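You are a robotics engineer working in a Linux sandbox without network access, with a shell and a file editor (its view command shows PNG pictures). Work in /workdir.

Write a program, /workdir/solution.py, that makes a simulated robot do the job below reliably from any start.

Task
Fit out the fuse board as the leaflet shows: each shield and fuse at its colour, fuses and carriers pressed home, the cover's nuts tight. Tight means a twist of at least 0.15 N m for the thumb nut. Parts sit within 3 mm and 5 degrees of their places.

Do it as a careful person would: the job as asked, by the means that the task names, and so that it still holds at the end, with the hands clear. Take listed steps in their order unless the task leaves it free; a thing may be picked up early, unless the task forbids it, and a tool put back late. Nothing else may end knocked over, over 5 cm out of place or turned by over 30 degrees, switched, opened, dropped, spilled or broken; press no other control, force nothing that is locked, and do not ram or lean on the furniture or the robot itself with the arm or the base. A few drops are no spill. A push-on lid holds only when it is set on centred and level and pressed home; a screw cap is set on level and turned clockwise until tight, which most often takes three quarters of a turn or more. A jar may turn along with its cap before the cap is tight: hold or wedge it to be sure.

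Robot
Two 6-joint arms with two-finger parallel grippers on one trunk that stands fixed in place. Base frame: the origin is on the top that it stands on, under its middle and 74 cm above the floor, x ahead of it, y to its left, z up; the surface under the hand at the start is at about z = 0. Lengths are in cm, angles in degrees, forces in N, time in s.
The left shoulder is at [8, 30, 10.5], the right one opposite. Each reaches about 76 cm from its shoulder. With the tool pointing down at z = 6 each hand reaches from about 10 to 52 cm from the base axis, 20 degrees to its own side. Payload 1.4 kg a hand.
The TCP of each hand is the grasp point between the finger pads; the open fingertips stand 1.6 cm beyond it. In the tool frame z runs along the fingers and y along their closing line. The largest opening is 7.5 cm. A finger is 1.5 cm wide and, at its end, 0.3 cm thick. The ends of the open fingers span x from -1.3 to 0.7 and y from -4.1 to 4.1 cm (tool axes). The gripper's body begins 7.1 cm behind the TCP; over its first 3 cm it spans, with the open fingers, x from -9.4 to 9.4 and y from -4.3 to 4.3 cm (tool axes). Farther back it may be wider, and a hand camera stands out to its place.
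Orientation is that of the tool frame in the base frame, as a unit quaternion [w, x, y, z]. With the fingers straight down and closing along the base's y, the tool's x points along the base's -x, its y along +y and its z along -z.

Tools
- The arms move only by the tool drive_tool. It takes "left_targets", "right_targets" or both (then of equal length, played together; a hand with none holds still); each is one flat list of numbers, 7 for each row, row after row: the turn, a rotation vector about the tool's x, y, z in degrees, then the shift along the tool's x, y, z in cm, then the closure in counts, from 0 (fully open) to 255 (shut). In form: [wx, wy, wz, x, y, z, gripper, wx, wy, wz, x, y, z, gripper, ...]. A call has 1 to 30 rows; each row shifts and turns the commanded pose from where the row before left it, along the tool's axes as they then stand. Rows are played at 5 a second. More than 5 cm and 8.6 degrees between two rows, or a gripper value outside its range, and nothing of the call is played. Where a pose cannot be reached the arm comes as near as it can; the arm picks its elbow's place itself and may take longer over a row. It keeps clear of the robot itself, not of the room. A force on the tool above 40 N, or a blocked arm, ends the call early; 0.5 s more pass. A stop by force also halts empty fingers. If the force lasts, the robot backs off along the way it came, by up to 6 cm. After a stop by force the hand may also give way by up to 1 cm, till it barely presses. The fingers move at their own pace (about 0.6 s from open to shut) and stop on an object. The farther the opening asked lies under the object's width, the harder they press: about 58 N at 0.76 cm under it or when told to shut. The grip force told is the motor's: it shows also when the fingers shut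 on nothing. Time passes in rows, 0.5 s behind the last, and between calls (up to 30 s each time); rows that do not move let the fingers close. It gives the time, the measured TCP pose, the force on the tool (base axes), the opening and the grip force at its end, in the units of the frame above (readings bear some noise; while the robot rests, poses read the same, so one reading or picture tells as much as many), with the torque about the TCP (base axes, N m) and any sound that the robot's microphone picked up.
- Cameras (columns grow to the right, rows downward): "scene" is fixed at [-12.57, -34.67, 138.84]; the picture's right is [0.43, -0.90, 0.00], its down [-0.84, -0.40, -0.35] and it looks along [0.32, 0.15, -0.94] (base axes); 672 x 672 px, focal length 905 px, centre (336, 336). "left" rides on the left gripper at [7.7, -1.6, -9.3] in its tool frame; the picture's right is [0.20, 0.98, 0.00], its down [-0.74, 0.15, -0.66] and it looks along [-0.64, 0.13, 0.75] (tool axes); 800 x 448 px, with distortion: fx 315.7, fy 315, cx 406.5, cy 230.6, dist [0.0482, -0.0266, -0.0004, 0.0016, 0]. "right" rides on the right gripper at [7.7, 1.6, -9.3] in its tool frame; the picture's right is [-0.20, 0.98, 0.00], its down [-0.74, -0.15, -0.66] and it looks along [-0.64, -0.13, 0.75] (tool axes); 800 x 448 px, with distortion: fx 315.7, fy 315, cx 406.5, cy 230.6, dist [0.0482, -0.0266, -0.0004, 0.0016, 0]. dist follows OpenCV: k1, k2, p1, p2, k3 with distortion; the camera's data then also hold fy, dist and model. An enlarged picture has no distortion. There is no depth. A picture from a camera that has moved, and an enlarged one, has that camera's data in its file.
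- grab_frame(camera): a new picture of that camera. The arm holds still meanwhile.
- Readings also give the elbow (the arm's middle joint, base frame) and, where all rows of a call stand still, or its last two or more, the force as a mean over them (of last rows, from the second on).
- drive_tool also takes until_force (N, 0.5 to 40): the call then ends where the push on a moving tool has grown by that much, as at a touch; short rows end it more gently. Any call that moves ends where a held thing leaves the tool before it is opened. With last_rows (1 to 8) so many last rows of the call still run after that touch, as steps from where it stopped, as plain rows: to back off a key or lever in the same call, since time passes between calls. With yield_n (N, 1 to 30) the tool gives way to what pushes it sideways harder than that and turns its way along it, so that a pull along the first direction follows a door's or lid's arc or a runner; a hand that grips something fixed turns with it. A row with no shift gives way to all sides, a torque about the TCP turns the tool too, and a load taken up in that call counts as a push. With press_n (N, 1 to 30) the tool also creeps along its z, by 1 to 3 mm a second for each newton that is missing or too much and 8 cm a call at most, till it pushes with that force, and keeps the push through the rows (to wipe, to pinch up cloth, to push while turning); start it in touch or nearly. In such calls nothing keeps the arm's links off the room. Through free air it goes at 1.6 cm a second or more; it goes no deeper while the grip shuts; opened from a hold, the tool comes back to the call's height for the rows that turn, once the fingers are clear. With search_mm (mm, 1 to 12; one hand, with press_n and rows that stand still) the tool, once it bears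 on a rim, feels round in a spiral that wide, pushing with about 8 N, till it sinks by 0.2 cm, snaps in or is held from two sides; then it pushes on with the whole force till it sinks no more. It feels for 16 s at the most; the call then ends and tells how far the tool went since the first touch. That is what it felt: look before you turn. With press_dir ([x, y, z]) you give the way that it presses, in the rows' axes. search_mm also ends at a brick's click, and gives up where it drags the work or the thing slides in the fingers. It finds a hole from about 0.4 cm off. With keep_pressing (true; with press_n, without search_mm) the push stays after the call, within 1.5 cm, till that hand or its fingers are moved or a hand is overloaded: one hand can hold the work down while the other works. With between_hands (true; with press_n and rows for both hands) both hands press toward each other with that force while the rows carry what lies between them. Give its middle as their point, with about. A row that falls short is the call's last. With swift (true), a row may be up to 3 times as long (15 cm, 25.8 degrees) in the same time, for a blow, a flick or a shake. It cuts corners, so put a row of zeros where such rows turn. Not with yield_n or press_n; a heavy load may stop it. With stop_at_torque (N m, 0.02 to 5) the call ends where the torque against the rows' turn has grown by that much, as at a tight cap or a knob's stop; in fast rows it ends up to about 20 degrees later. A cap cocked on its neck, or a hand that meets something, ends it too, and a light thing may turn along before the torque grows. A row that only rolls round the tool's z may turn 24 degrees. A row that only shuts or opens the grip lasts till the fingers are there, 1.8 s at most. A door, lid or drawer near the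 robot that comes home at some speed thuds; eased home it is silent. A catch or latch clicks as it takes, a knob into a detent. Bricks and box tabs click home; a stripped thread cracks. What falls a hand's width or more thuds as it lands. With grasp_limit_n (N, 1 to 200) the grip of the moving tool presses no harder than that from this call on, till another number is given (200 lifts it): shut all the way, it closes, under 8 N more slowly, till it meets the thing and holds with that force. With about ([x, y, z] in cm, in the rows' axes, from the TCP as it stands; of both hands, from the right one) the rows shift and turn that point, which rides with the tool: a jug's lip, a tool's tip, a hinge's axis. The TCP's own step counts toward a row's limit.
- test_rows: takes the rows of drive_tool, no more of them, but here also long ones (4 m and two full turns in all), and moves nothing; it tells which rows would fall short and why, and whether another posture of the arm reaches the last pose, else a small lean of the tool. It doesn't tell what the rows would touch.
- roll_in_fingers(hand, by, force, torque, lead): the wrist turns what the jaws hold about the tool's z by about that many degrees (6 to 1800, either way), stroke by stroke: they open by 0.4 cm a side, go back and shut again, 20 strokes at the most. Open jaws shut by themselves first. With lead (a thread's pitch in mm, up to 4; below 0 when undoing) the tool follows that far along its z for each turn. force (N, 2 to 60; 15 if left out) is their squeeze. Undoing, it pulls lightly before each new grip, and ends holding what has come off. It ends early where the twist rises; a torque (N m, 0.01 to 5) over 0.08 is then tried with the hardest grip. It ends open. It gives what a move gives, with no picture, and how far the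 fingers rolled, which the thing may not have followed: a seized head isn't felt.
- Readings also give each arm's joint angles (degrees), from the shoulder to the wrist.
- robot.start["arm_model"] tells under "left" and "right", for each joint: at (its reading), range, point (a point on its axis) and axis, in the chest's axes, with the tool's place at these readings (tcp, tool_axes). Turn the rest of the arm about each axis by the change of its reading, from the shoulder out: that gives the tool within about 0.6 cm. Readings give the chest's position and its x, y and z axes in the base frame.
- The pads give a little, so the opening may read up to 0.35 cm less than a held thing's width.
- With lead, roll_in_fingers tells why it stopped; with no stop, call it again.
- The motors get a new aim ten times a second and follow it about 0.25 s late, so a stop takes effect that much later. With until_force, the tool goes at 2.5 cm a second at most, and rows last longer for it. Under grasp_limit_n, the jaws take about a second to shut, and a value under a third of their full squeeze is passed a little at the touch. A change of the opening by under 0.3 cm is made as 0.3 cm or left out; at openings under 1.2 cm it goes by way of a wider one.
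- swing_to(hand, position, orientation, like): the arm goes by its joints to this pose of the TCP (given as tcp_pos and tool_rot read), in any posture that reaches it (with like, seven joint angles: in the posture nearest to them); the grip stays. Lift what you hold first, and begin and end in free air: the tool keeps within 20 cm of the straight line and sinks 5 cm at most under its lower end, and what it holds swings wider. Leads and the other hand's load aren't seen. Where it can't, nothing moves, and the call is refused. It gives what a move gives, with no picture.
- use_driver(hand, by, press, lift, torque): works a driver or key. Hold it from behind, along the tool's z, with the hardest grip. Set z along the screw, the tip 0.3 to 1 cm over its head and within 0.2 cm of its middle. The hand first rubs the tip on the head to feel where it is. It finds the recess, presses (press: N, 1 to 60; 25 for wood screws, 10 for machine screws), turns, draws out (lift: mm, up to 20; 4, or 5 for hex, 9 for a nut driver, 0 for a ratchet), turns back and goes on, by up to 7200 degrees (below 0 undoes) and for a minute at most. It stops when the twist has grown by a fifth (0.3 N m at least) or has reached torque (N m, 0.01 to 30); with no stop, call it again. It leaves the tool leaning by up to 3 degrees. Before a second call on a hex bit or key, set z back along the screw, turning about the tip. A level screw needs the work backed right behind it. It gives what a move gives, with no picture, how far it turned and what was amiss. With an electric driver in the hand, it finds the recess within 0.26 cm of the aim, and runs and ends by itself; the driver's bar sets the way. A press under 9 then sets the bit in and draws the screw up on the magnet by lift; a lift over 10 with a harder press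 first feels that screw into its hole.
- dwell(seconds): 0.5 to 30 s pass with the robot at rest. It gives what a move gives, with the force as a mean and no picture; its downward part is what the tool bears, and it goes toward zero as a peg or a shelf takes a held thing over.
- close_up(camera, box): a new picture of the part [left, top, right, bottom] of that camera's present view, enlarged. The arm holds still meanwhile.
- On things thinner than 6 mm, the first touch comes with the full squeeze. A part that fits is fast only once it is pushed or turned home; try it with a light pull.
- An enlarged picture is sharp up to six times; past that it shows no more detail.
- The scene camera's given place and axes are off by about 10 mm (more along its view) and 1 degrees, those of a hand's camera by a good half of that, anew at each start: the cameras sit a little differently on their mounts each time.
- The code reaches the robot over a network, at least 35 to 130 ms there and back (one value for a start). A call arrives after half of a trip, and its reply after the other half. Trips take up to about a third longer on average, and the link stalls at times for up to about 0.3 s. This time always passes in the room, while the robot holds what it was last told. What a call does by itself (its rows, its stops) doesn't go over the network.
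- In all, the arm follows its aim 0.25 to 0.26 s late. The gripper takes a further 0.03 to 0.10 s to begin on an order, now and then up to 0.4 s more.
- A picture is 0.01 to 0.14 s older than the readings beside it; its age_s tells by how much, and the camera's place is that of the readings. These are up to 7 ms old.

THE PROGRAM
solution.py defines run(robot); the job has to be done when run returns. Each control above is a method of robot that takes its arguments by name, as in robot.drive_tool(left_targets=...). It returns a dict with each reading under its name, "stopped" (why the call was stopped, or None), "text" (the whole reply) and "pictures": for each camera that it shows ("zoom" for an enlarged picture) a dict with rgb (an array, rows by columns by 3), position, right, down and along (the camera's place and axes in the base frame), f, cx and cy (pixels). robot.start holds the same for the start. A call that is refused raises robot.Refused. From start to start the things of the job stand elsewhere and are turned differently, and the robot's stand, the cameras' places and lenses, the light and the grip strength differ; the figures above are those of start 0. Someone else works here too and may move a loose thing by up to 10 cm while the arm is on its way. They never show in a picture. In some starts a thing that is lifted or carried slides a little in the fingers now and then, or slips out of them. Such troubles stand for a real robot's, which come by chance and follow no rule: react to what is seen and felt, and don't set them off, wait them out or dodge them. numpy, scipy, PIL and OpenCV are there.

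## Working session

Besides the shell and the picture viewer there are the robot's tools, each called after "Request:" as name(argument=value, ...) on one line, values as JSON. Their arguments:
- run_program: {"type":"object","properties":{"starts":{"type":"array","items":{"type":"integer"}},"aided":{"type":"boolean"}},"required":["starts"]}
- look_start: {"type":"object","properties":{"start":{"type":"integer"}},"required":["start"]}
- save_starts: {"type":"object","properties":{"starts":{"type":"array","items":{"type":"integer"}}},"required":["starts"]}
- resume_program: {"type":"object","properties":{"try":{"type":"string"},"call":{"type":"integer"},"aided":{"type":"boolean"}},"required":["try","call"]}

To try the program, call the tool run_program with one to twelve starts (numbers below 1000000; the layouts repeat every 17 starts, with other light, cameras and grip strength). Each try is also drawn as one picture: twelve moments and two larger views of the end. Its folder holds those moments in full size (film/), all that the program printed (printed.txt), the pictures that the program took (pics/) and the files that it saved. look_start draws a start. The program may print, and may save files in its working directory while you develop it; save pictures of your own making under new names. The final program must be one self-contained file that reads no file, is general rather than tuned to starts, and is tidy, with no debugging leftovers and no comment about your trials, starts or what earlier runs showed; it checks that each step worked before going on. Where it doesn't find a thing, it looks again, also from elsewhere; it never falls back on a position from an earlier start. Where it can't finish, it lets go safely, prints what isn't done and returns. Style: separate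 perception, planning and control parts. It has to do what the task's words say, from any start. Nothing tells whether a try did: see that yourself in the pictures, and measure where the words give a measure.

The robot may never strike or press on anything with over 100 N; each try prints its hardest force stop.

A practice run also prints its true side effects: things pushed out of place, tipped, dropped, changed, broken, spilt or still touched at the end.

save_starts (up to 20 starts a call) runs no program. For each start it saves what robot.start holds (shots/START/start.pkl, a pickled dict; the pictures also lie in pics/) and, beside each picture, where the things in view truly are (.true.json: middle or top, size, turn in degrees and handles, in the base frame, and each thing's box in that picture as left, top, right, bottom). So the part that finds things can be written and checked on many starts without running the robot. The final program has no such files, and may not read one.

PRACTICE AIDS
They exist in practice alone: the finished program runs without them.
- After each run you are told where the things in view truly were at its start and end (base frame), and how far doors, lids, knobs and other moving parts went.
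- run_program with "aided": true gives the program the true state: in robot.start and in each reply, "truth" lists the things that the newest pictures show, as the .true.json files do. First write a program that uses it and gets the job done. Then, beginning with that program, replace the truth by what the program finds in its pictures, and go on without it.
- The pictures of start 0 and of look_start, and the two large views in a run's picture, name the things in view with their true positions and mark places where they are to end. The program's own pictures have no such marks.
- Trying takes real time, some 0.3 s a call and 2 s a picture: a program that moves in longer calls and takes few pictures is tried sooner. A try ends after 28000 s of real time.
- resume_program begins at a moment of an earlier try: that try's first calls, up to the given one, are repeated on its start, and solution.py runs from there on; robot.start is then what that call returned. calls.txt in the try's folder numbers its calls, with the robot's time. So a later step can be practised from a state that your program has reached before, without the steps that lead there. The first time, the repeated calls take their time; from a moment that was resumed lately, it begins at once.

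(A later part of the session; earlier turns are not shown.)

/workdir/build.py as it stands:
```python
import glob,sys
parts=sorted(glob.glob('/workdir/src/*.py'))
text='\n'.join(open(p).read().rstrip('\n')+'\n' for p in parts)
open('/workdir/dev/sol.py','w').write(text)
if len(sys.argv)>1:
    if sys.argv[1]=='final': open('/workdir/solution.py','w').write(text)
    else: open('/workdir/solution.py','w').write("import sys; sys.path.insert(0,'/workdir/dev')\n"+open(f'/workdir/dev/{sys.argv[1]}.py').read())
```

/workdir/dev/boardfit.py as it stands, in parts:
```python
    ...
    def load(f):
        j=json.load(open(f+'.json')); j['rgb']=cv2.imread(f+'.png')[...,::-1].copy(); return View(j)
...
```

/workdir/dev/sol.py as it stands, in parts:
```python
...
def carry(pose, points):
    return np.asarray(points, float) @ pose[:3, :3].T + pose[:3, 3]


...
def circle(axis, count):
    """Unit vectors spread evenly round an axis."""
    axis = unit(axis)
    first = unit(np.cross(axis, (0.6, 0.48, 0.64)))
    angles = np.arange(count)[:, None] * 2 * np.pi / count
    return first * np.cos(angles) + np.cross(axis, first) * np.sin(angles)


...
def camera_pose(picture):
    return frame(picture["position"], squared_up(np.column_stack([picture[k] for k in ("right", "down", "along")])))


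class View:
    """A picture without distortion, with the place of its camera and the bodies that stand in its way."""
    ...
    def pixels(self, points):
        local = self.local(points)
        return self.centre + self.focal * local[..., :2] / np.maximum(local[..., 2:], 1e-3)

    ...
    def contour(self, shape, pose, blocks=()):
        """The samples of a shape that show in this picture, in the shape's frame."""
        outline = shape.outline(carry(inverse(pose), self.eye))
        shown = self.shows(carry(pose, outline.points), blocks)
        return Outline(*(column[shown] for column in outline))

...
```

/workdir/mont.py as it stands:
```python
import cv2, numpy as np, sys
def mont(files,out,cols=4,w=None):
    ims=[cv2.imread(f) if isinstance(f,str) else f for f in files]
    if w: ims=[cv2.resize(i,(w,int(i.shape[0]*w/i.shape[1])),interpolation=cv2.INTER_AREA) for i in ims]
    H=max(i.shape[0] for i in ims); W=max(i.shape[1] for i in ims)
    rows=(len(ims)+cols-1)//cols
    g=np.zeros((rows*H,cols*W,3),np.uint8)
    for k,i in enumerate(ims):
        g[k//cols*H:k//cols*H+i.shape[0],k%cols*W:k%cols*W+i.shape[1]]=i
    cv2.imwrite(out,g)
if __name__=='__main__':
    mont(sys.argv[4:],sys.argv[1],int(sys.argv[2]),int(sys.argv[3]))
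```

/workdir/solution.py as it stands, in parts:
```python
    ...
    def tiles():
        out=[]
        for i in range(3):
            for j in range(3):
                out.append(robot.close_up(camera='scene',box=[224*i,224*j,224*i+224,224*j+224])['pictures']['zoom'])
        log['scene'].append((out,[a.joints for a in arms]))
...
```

Request:
run_program(starts=[25,27,28,29,30,31,32,33])

```text
start 25: the program ran to its end; ended at 55 s after 62 calls; force stops 0; side effects: none; picture: runs/012_start25/film.png
truly, at the start (base frame, cm): white fuse shield middle [37.3, 28.9, 0.5], turned -93.0 degrees; blue fuse shield middle [34.8, 17.7, 0.5], turned -4.0 degrees; red fuse shield middle [48.9, 38.5, 0.5], turned 80.0 degrees; green fuse shield middle [44.0, 24.8, 0.5], turned -176.0 degrees; fuse cover middle [30.5, -33.4, 2.6], turned -88.0 degrees; white cartridge fuse middle [18.2, 32.3, 0.3], turned -171.0 degrees; blue cartridge fuse middle [16.4, 13.0, 1.1], turned -45.0 degrees; red cartridge fuse middle [24.0, 28.3, 1.2], turned -30.0 degrees; green cartridge fuse middle [32.3, 23.5, 0.8], turned -107.0 degrees; fuse carrier middle [18.9, -11.2, 1.6], turned -116.0 degrees; fuse carrier middle [21.2, -18.1, 1.6], turned 180.0 degrees; fuse carrier middle [22.1, -36.4, 1.6], turned -126.0 degrees; fuse carrier middle [14.5, -45.6, 1.6], turned -7.0 degrees; thumb nut middle [33.6, 51.0, 0.7], turned 85.0 degrees; fuse rest middle [21.8, 19.7, 1.2], turned -117.0 degrees; fuse board leaflet middle [57.4, -3.7, 13.3], turned -82.0 degrees
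truly, at the end (base frame, cm): white fuse shield middle [37.3, 28.9, 0.5], turned -93.0 degrees; blue fuse shield middle [34.8, 17.7, 0.5], turned -4.0 degrees; red fuse shield middle [48.9, 38.5, 0.5], turned 80.0 degrees; green fuse shield middle [44.0, 24.8, 0.5], turned -176.0 degrees; fuse cover middle [30.5, -33.4, 2.6], turned -88.0 degrees; white cartridge fuse middle [18.2, 32.3, 0.3], turned -171.0 degrees; blue cartridge fuse middle [16.4, 13.0, 1.1], turned -45.0 degrees; red cartridge fuse middle [24.0, 28.3, 1.2], turned -30.0 degrees; green cartridge fuse middle [32.3, 23.5, 0.8], turned -107.0 degrees; fuse carrier middle [18.9, -11.2, 1.6], turned -116.0 degrees; fuse carrier middle [21.2, -18.1, 1.6], turned 180.0 degrees; fuse carrier middle [22.1, -36.4, 1.6], turned -126.0 degrees; fuse carrier middle [14.5, -45.6, 1.6], turned -7.0 degrees; thumb nut middle [33.6, 51.0, 0.7], turned 85.0 degrees; thumb nut middle [14.0, 35.6, 0.7], turned 23.0 degrees; fuse rest middle [21.8, 19.7, 1.2], turned -117.0 degrees
left 0.91 [ 0.16 -0.24  0.5  -0.73  0.09  0.1 ]
right 0.85 [-0.57  0.4   1.42 -0.31  0.36 -0.41]

start 27: the program ran to its end; ended at 53 s after 62 calls; force stops 0; side effects: none; picture: runs/012_start27/film.png
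truly, at the start (base frame, cm): white fuse shield middle [30.7, 3.3, 0.5], turned -81.0 degrees; blue fuse shield middle [43.4, -22.1, 0.5], turned -31.0 degrees; red fuse shield middle [41.9, 5.6, 0.5], turned -60.0 degrees; green fuse shield middle [46.3, -2.6, 0.5], turned 69.0 degrees; fuse cover middle [41.1, -59.8, 2.6], turned -63.0 degrees; white cartridge fuse middle [39.2, -9.7, 0.3], turned 71.0 degrees; blue cartridge fuse middle [36.3, -13.2, 0.5], turned -71.0 degrees; red cartridge fuse middle [23.6, -3.8, 1.9], turned -106.0 degrees; green cartridge fuse middle [32.2, -2.8, 0.8], turned -64.0 degrees; fuse carrier middle [12.4, -47.1, 1.6], turned 81.0 degrees; fuse carrier middle [9.7, -57.3, 1.6], turned 103.0 degrees; fuse carrier middle [25.9, -64.9, 1.6], turned -33.0 degrees; fuse carrier middle [26.6, -78.1, 1.6], turned -124.0 degrees; thumb nut middle [22.2, 13.0, 0.7], turned 5.0 degrees; thumb nut middle [30.8, 8.2, 0.7], turned -121.0 degrees; fuse board leaflet middle [62.9, -40.1, 13.3], turned -83.0 degrees
truly, at the end (base frame, cm): white fuse shield middle [30.7, 3.3, 0.5], turned -81.0 degrees; blue fuse shield middle [43.4, -22.1, 0.5], turned -31.0 degrees; red fuse shield middle [41.9, 5.6, 0.5], turned -60.0 degrees; green fuse shield middle [46.3, -2.6, 0.5], turned 69.0 degrees; fuse cover middle [41.1, -59.8, 2.6], turned -63.0 degrees; white cartridge fuse middle [39.2, -9.7, 0.3], turned 71.0 degrees; blue cartridge fuse middle [36.3, -13.2, 0.5], turned -71.0 degrees; red cartridge fuse middle [23.6, -3.8, 1.9], turned -106.0 degrees; green cartridge fuse middle [32.2, -2.8, 0.8], turned -64.0 degrees; fuse carrier middle [9.7, -57.3, 1.6], turned 103.0 degrees; fuse carrier middle [25.9, -64.9, 1.6], turned -33.0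 degrees; thumb nut middle [22.2, 13.0, 0.7], turned 5.0 degrees; thumb nut middle [30.8, 8.2, 0.7], turned -121.0 degrees; fuse rest middle [22.2, -9.0, 1.2], turned -106.0 degrees; fuse board leaflet middle [62.9, -40.1, 13.3], turned -83.0 degrees
left 0.92 [-0.12  0.34  0.33 -0.93  0.9  -0.36]
right 0.94 [-0.28 -0.55  0.18  0.1  -0.83 -0.52]

start 28: the program ran to its end; ended at 50 s after 62 calls; force stops 0; side effects: none; picture: runs/012_start28/film.png
truly, at the start (base frame, cm): white fuse shield middle [38.4, 60.3, 0.5], turned -81.0 degrees; blue fuse shield middle [37.5, 47.8, 0.5], turned -155.0 degrees; red fuse shield middle [45.2, 66.9, 0.5], turned 128.0 degrees; green fuse shield middle [40.9, 54.5, 0.5], turned -75.0 degrees; fuse cover middle [39.5, 1.7, 2.6], turned 144.0 degrees; white cartridge fuse middle [6.9, 48.8, 0.3], turned -149.0 degrees; blue cartridge fuse middle [18.3, 42.5, 0.5], turned 127.0 degrees; red cartridge fuse middle [31.5, 61.8, 0.6], turned -172.0 degrees; green cartridge fuse middle [20.2, 53.2, 0.8], turned -179.0 degrees; fuse carrier middle [13.8, 22.7, 1.6], turned -158.0 degrees; fuse carrier middle [8.3, 9.8, 1.6], turned -35.0 degrees; fuse carrier middle [14.9, 5.8, 1.6], turned -125.0 degrees; fuse carrier middle [23.5, -12.3, 1.6], turned -67.0 degrees; thumb nut middle [31.9, 70.2, 0.7], turned -39.0 degrees; fuse rest middle [26.0, 55.0, 1.2], turned -90.0 degrees; fuse board leaflet middle [56.0, 39.9, 13.3], turned -93.0 degrees
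truly, at the end (base frame, cm): white fuse shield middle [38.4, 60.3, 0.5], turned -81.0 degrees; blue fuse shield middle [37.5, 47.8, 0.5], turned -155.0 degrees; red fuse shield middle [45.2, 66.9, 0.5], turned 128.0 degrees; green fuse shield middle [40.9, 54.5, 0.5], turned -75.0 degrees; fuse cover middle [39.5, 1.7, 2.6], turned 144.0 degrees; white cartridge fuse middle [6.9, 48.8, 0.3], turned -149.0 degrees; blue cartridge fuse middle [18.3, 42.5, 0.5], turned 127.0 degrees; red cartridge fuse middle [31.5, 61.8, 0.6], turned -172.0 degrees; green cartridge fuse middle [20.2, 53.2, 0.8], turned -179.0 degrees; fuse carrier middle [13.8, 22.7, 1.6], turned -158.0 degrees; fuse carrier middle [8.3, 9.8, 1.6], turned -35.0 degrees; fuse carrier middle [14.9, 5.8, 1.6], turned -125.0 degrees; fuse carrier middle [23.5, -12.3, 1.6], turned -67.0 degrees; thumb nut middle [38.7, 75.1, 0.7], turned -141.0 degrees; thumb nut middle [31.9, 70.2, 0.7], turned -39.0 degrees; fuse rest middle [26.0, 55.0, 1.2], turned -90.0 degrees
left 0.96 [-0.32 -0.27 -0.06 -0.22  0.17 -0.01]
right 0.93 [ 0.11 -0.45  1.29 -0.2  -0.42  0.01]

start 29: the program ran to its end; ended at 51 s after 62 calls; force stops 0; side effects: none; picture: runs/012_start29/film.png
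truly, at the start (base frame, cm): white fuse shield middle [45.9, 29.0, 0.5], turned 134.0 degrees; blue fuse shield middle [40.8, 16.8, 0.5], turned -113.0 degrees; red fuse shield middle [38.4, 40.8, 0.5], turned -106.0 degrees; green fuse shield middle [41.6, 22.6, 0.5], turned -95.0 degrees; fuse cover middle [48.1, -30.6, 2.6], turned -10.0 degrees; white cartridge fuse middle [45.1, 35.9, 0.3], turned -157.0 degrees; blue cartridge fuse middle [28.6, 17.8, 0.5], turned -24.0 degrees; red cartridge fuse middle [39.9, 30.5, 0.6], turned 38.0 degrees; green cartridge fuse middle [22.7, 22.4, 2.1], turned -91.0 degrees; fuse carrier middle [31.5, -24.5, 1.6], turned -95.0 degrees; fuse carrier middle [12.2, -18.3, 1.6], turned -158.0 degrees; fuse carrier middle [29.9, -37.0, 1.6], turned -87.0 degrees; fuse carrier middle [17.1, -44.5, 1.6], turned -84.0 degrees; thumb nut middle [25.8, 49.9, 0.7], turned -134.0 degrees; thumb nut middle [21.6, 36.1, 0.7], turned 68.0 degrees; fuse rest middle [22.8, 24.2, 1.2], turned -91.0 degrees
truly, at the end (base frame, cm): white fuse shield middle [45.9, 29.0, 0.5], turned 134.0 degrees; blue fuse shield middle [40.8, 16.8, 0.5], turned -113.0 degrees; red fuse shield middle [38.4, 40.8, 0.5], turned -106.0 degrees; green fuse shield middle [41.6, 22.6, 0.5], turned -95.0 degrees; fuse cover middle [48.1, -30.6, 2.6], turned -10.0 degrees; white cartridge fuse middle [45.1, 35.9, 0.3], turned -157.0 degrees; blue cartridge fuse middle [28.6, 17.8, 0.5], turned -24.0 degrees; red cartridge fuse middle [39.9, 30.5, 0.6], turned 38.0 degrees; green cartridge fuse middle [22.7, 22.4, 2.1], turned -91.0 degrees; fuse carrier middle [31.5, -24.5, 1.6], turned -95.0 degrees; fuse carrier middle [29.9, -37.0, 1.6], turned -87.0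 degrees; fuse carrier middle [17.1, -44.5, 1.6], turned -84.0 degrees; thumb nut middle [25.8, 49.9, 0.7], turned -134.0 degrees; thumb nut middle [21.6, 36.1, 0.7], turned 68.0 degrees; fuse rest middle [22.8, 24.2, 1.2], turned -91.0 degrees
left 0.95 [ 0.57 -0.24 -0.06 -0.66 -0.67  0.33]
right 0.86 [-0.09 -0.21  1.08 -0.15 -0.05 -0.52]

start 30: the program ran to its end; ended at 54 s after 62 calls; force stops 0; side effects: none; picture: runs/012_start30/film.png
truly, at the start (base frame, cm): white fuse shield middle [34.3, -2.3, 0.5], turned 114.0 degrees; blue fuse shield middle [38.8, -13.6, 0.5], turned -92.0 degrees; red fuse shield middle [44.2, 5.6, 0.5], turned -83.0 degrees; green fuse shield middle [43.0, -3.3, 0.5], turned 97.0 degrees; fuse cover middle [34.9, -62.8, 2.6], turned -91.0 degrees; white cartridge fuse middle [41.7, -8.2, 0.3], turned 40.0 degrees; blue cartridge fuse middle [11.5, -7.9, 0.5], turned 126.0 degrees; red cartridge fuse middle [21.2, 8.4, 0.6], turned 73.0 degrees; green cartridge fuse middle [31.4, -8.0, 0.8], turned -23.0 degrees; fuse carrier middle [12.4, -43.4, 1.6], turned -162.0 degrees; fuse carrier middle [17.8, -54.8, 1.6], turned -13.0 degrees; fuse carrier middle [24.3, -58.7, 1.6], turned -12.0 degrees; fuse carrier middle [26.5, -73.0, 1.6], turned 113.0 degrees; thumb nut middle [33.1, 22.3, 0.7], turned 140.0 degrees; thumb nut middle [18.4, 13.0, 0.7], turned 28.0 degrees; fuse board leaflet middle [58.6, -38.3, 13.3], turned -107.0 degrees
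truly, at the end (base frame, cm): white fuse shield middle [34.3, -2.3, 0.5], turned 114.0 degrees; blue fuse shield middle [38.8, -13.6, 0.5], turned -92.0 degrees; red fuse shield middle [44.2, 5.6, 0.5], turned -83.0 degrees; green fuse shield middle [43.0, -3.3, 0.5], turned 97.0 degrees; fuse cover middle [34.9, -62.8, 2.6], turned -91.0 degrees; white cartridge fuse middle [41.7, -8.2, 0.3], turned 40.0 degrees; blue cartridge fuse middle [11.5, -7.9, 0.5], turned 126.0 degrees; red cartridge fuse middle [21.2, 8.4, 0.6], turned 73.0 degrees; green cartridge fuse middle [31.4, -8.0, 0.8], turned -23.0 degrees; fuse carrier middle [12.4, -43.4, 1.6], turned -162.0 degrees; fuse carrier middle [17.8, -54.8, 1.6], turned -13.0 degrees; fuse carrier middle [24.3, -58.7, 1.6], turned -12.0 degrees; fuse carrier middle [26.5, -73.0, 1.6], turned 113.0 degrees; thumb nut middle [33.1, 22.3, 0.7], turned 140.0 degrees; thumb nut middle [18.4, 13.0, 0.7], turned 28.0 degrees; fuse board leaflet middle [58.6, -38.3, 13.3], turned -107.0 degrees
left 0.93 [-0.12 -0.15  0.23 -0.35 -0.27 -0.27]
right 0.9 [ 0.1  -0.46 -0.89 -0.22 -0.19 -0.13]

start 31: the program ran to its end; ended at 54 s after 62 calls; force stops 0; side effects: none; picture: runs/012_start31/film.png
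truly, at the start (base frame, cm): white fuse shield middle [46.3, 39.1, 0.5], turned -109.0 degrees; blue fuse shield middle [31.6, 36.7, 0.5], turned -91.0 degrees; red fuse shield middle [44.8, 50.9, 0.5], turned -143.0 degrees; green fuse shield middle [36.6, 48.1, 0.5], turned -74.0 degrees; fuse cover middle [40.2, -10.0, 2.6], turned 96.0 degrees; white cartridge fuse middle [34.8, 48.6, 1.3], turned 3.0 degrees; blue cartridge fuse middle [21.9, 28.2, 0.5], turned 79.0 degrees; red cartridge fuse middle [44.4, 40.0, 1.6], turned 22.0 degrees; green cartridge fuse middle [22.6, 48.3, 1.5], turned -65.0 degrees; fuse carrier middle [19.5, 9.7, 1.6], turned -38.0 degrees; fuse carrier middle [9.4, -2.7, 1.6], turned -165.0 degrees; fuse carrier middle [19.7, -11.1, 1.6], turned -78.0 degrees; fuse carrier middle [21.0, -23.3, 1.6], turned 39.0 degrees; thumb nut middle [17.1, 56.0, 0.7], turned -157.0 degrees; thumb nut middle [9.8, 48.5, 0.7], turned 105.0 degrees; fuse rest middle [26.1, 49.1, 1.2], turned -76.0 degrees
truly, at the end (base frame, cm): white fuse shield middle [46.3, 39.1, 0.5], turned -109.0 degrees; blue fuse shield middle [31.6, 36.7, 0.5], turned -91.0 degrees; red fuse shield middle [44.8, 50.9, 0.5], turned -143.0 degrees; green fuse shield middle [36.6, 48.1, 0.5], turned -74.0 degrees; fuse cover middle [40.2, -10.0, 2.6], turned 96.0 degrees; white cartridge fuse middle [34.8, 48.6, 1.3], turned 3.0 degrees; red cartridge fuse middle [44.4, 40.0, 1.6], turned 22.0 degrees; green cartridge fuse middle [22.6, 48.3, 1.5], turned -65.0 degrees; fuse carrier middle [19.5, 9.7, 1.6], turned -38.0 degrees; fuse carrier middle [9.4, -2.7, 1.6], turned -165.0 degrees; fuse carrier middle [19.7, -11.1, 1.6], turned -78.0 degrees; fuse carrier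 middle [21.0, -23.3, 1.6], turned 39.0 degrees; thumb nut middle [17.1, 56.0, 0.7], turned -157.0 degrees; thumb nut middle [9.8, 48.5, 0.7], turned 105.0 degrees; fuse rest middle [26.1, 49.1, 1.2], turned -76.0 degrees; fuse board leaflet middle [59.7, 7.6, 13.3], turned -96.0 degrees
left 0.94 [-0.32 -0.7   0.58 -0.58 -0.04 -0.05]
right 0.95 [ 0.22 -0.14 -1.16  0.49 -0.09  0.55]

start 32: the program ran to its end; ended at 55 s after 62 calls; force stops 0; side effects: none; picture: runs/012_start32/film.png
truly, at the start (base frame, cm): white fuse shield middle [44.7, 56.2, 0.5], turned -86.0 degrees; blue fuse shield middle [48.4, 41.3, 0.5], turned -132.0 degrees; red fuse shield middle [49.8, 74.4, 0.5], turned -4.0 degrees; green fuse shield middle [36.2, 59.1, 0.5], turned -58.0 degrees; fuse cover middle [47.4, 1.8, 2.6], turned 128.0 degrees; white cartridge fuse middle [34.6, 57.0, 1.3], turned -137.0 degrees; blue cartridge fuse middle [37.9, 47.4, 0.5], turned 126.0 degrees; red cartridge fuse middle [20.7, 64.8, 0.6], turned -124.0 degrees; green cartridge fuse middle [25.3, 53.1, 0.8], turned -166.0 degrees; fuse carrier middle [14.0, 25.0, 1.6], turned 38.0 degrees; fuse carrier middle [17.1, 7.2, 1.6], turned -135.0 degrees; fuse carrier middle [32.8, 4.9, 1.6], turned -126.0 degrees; fuse carrier middle [10.1, 3.3, 1.6], turned 28.0 degrees; thumb nut middle [37.8, 67.4, 0.7], turned -38.0 degrees; thumb nut middle [12.6, 59.8, 0.7], turned -70.0 degrees; fuse rest middle [21.0, 53.9, 1.2], turned -71.0 degrees
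truly, at the end (base frame, cm): white fuse shield middle [44.7, 56.2, 0.5], turned -86.0 degrees; blue fuse shield middle [48.4, 41.3, 0.5], turned -132.0 degrees; red fuse shield middle [49.8, 74.4, 0.5], turned -4.0 degrees; green fuse shield middle [36.2, 59.1, 0.5], turned -58.0 degrees; fuse cover middle [47.4, 1.8, 2.6], turned 128.0 degrees; white cartridge fuse middle [34.6, 57.0, 1.3], turned -137.0 degrees; blue cartridge fuse middle [37.9, 47.4, 0.5], turned 126.0 degrees; red cartridge fuse middle [20.7, 64.8, 0.6], turned -124.0 degrees; green cartridge fuse middle [25.3, 53.1, 0.8], turned -166.0 degrees; fuse carrier middle [14.0, 25.0, 1.6], turned 38.0 degrees; fuse carrier middle [17.1, 7.2, 1.6], turned -135.0 degrees; fuse carrier middle [32.8, 4.9, 1.6], turned -126.0 degrees; fuse carrier middle [10.1, 3.3, 1.6], turned 28.0 degrees; thumb nut middle [37.8, 67.4, 0.7], turned -38.0 degrees; thumb nut middle [12.6, 59.8, 0.7], turned -70.0 degrees; fuse rest middle [21.0, 53.9, 1.2], turned -71.0 degrees
left 0.91 [ 0.11 -0.48 -1.09  0.22 -0.14  0.35]
right 0.93 [ 0.3   0.56 -0.83  0.36  0.26  0.21]

start 33: the program ran to its end; ended at 52 s after 62 calls; force stops 0; side effects: none; picture: runs/012_start33/film.png
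truly, at the start (base frame, cm): white fuse shield middle [51.6, 3.0, 0.5], turned 85.0 degrees; blue fuse shield middle [37.9, -13.6, 0.5], turned -110.0 degrees; red fuse shield middle [36.1, 13.2, 0.5], turned -10.0 degrees; green fuse shield middle [38.1, -3.8, 0.5], turned -77.0 degrees; fuse cover middle [55.1, -55.4, 2.6], turned -18.0 degrees; white cartridge fuse middle [30.8, 0.4, 0.3], turned 161.0 degrees; blue cartridge fuse middle [17.0, -20.5, 0.5], turned -32.0 degrees; red cartridge fuse middle [13.7, -0.2, 0.6], turned -37.0 degrees; green cartridge fuse middle [32.1, -1.9, 0.8], turned -22.0 degrees; fuse carrier middle [11.8, -46.1, 1.6], turned 88.0 degrees; fuse carrier middle [34.6, -53.8, 1.6], turned 104.0 degrees; fuse carrier middle [41.4, -53.2, 1.6], turned -18.0 degrees; fuse carrier middle [8.0, -59.8, 1.6], turned -144.0 degrees; thumb nut middle [38.7, 20.2, 0.7], turned 167.0 degrees; thumb nut middle [16.6, 15.2, 0.7], turned 16.0 degrees; fuse board leaflet middle [52.9, -23.2, 13.3], turned -89.0 degrees
truly, at the end (base frame, cm): white fuse shield middle [51.6, 3.0, 0.5], turned 85.0 degrees; blue fuse shield middle [37.9, -13.6, 0.5], turned -110.0 degrees; red fuse shield middle [36.1, 13.2, 0.5], turned -10.0 degrees; green fuse shield middle [38.1, -3.8, 0.5], turned -77.0 degrees; fuse cover middle [55.1, -55.4, 2.6], turned -18.0 degrees; white cartridge fuse middle [30.8, 0.4, 0.3], turned 161.0 degrees; blue cartridge fuse middle [17.0, -20.5, 0.5], turned -32.0 degrees; red cartridge fuse middle [13.7, -0.2, 0.6], turned -37.0 degrees; green cartridge fuse middle [32.1, -1.9, 0.8], turned -22.0 degrees; fuse carrier middle [11.8, -46.1, 1.6], turned 88.0 degrees; fuse carrier middle [34.6, -53.8, 1.6], turned 104.0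 degrees; fuse carrier middle [41.4, -53.2, 1.6], turned -18.0 degrees; fuse carrier middle [8.0, -59.8, 1.6], turned -144.0 degrees; thumb nut middle [38.7, 20.2, 0.7], turned 167.0 degrees; thumb nut middle [16.6, 15.2, 0.7], turned 16.0 degrees; fuse board leaflet middle [52.9, -23.2, 13.3], turned -89.0 degrees
left 0.94 [-0.37 -0.19  0.61  0.06  0.53  0.16]
right 0.91 [ 0.79 -0.2   0.57 -0.82 -0.19  0.14]
```

```bash
cd /workdir
cat > dev/data.py <<'E'
import sys,glob,json,pickle,time; sys.path.insert(0,'/workdir/dev'); sys.path.insert(0,'/workdir')
from sol import *
from mont import mont
np.set_printoptions(precision=2,suppress=True,linewidth=200)
def log(k):
    f=glob.glob('/workdir/runs/010_start9/log.pkl' if k==9 else f'/workdir/runs/01[12]_start{k+17}/log.pkl')[0]; return pickle.load(open(f,'rb'))
def truth(k):
    th={}
    for f in glob.glob(f'/workdir/shots/{k}/**/*.true.json',recursive=True):
        j=json.load(open(f)); j=j if isinstance(j,list) else j.get('things',j)
        for t in j: th[(t['name'],round(t['centre'][0]),round(t['centre'][1]))]=t
    return list(th.values())
def mosaic(tiles):
    rgb=np.vstack([np.hstack([tiles[3*i+j]['rgb'] for i in range(3)]) for j in range(3)]); p=tiles[0]
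    return View(rgb,p['f'],(p['cx'],p['cy']),camera_pose(p))
def draw(im,view,shape,pose,col=(255,0,255),blocks=(),r=1):
    for u in view.pixels(carry(pose,view.contour(shape,pose,blocks).points)): cv2.circle(im,tuple(u.round().astype(int).tolist()),r,col,-1)
    return im
def bgr(view): return view.smooth.clip(0,255).astype(np.uint8)[...,::-1].copy()
E
cat > /tmp/a.py <<'E'
import sys; sys.path.insert(0,'/workdir/dev')
from data import *
ims=[]
for k,c in((1,0),(9,0),(14,0),(10,1),(16,0),(5,1)):
    L=log(k); t=L['scene'][c][0]; ims.append(bgr(mosaic(t)))
print([(p['f'],p['cx'],p['cy']) for p in t[:5]],L['start']['pictures']['scene']['f'],t[0]['along'],t[4]['along'])
mont(ims,'/workdir/v/a.png',3,660)
E
python3 /tmp/a.py
```

```text
[(1769.9, 1008.0, 1008.0), (1769.9, 1008.0, 336.0), (1769.9, 1008.0, -336.0), (1769.9, 336.0, 1008.0), (1769.9, 336.0, 336.0)] 590.0 [ 0.22  0.02 -0.98] [ 0.22  0.02 -0.98]
```

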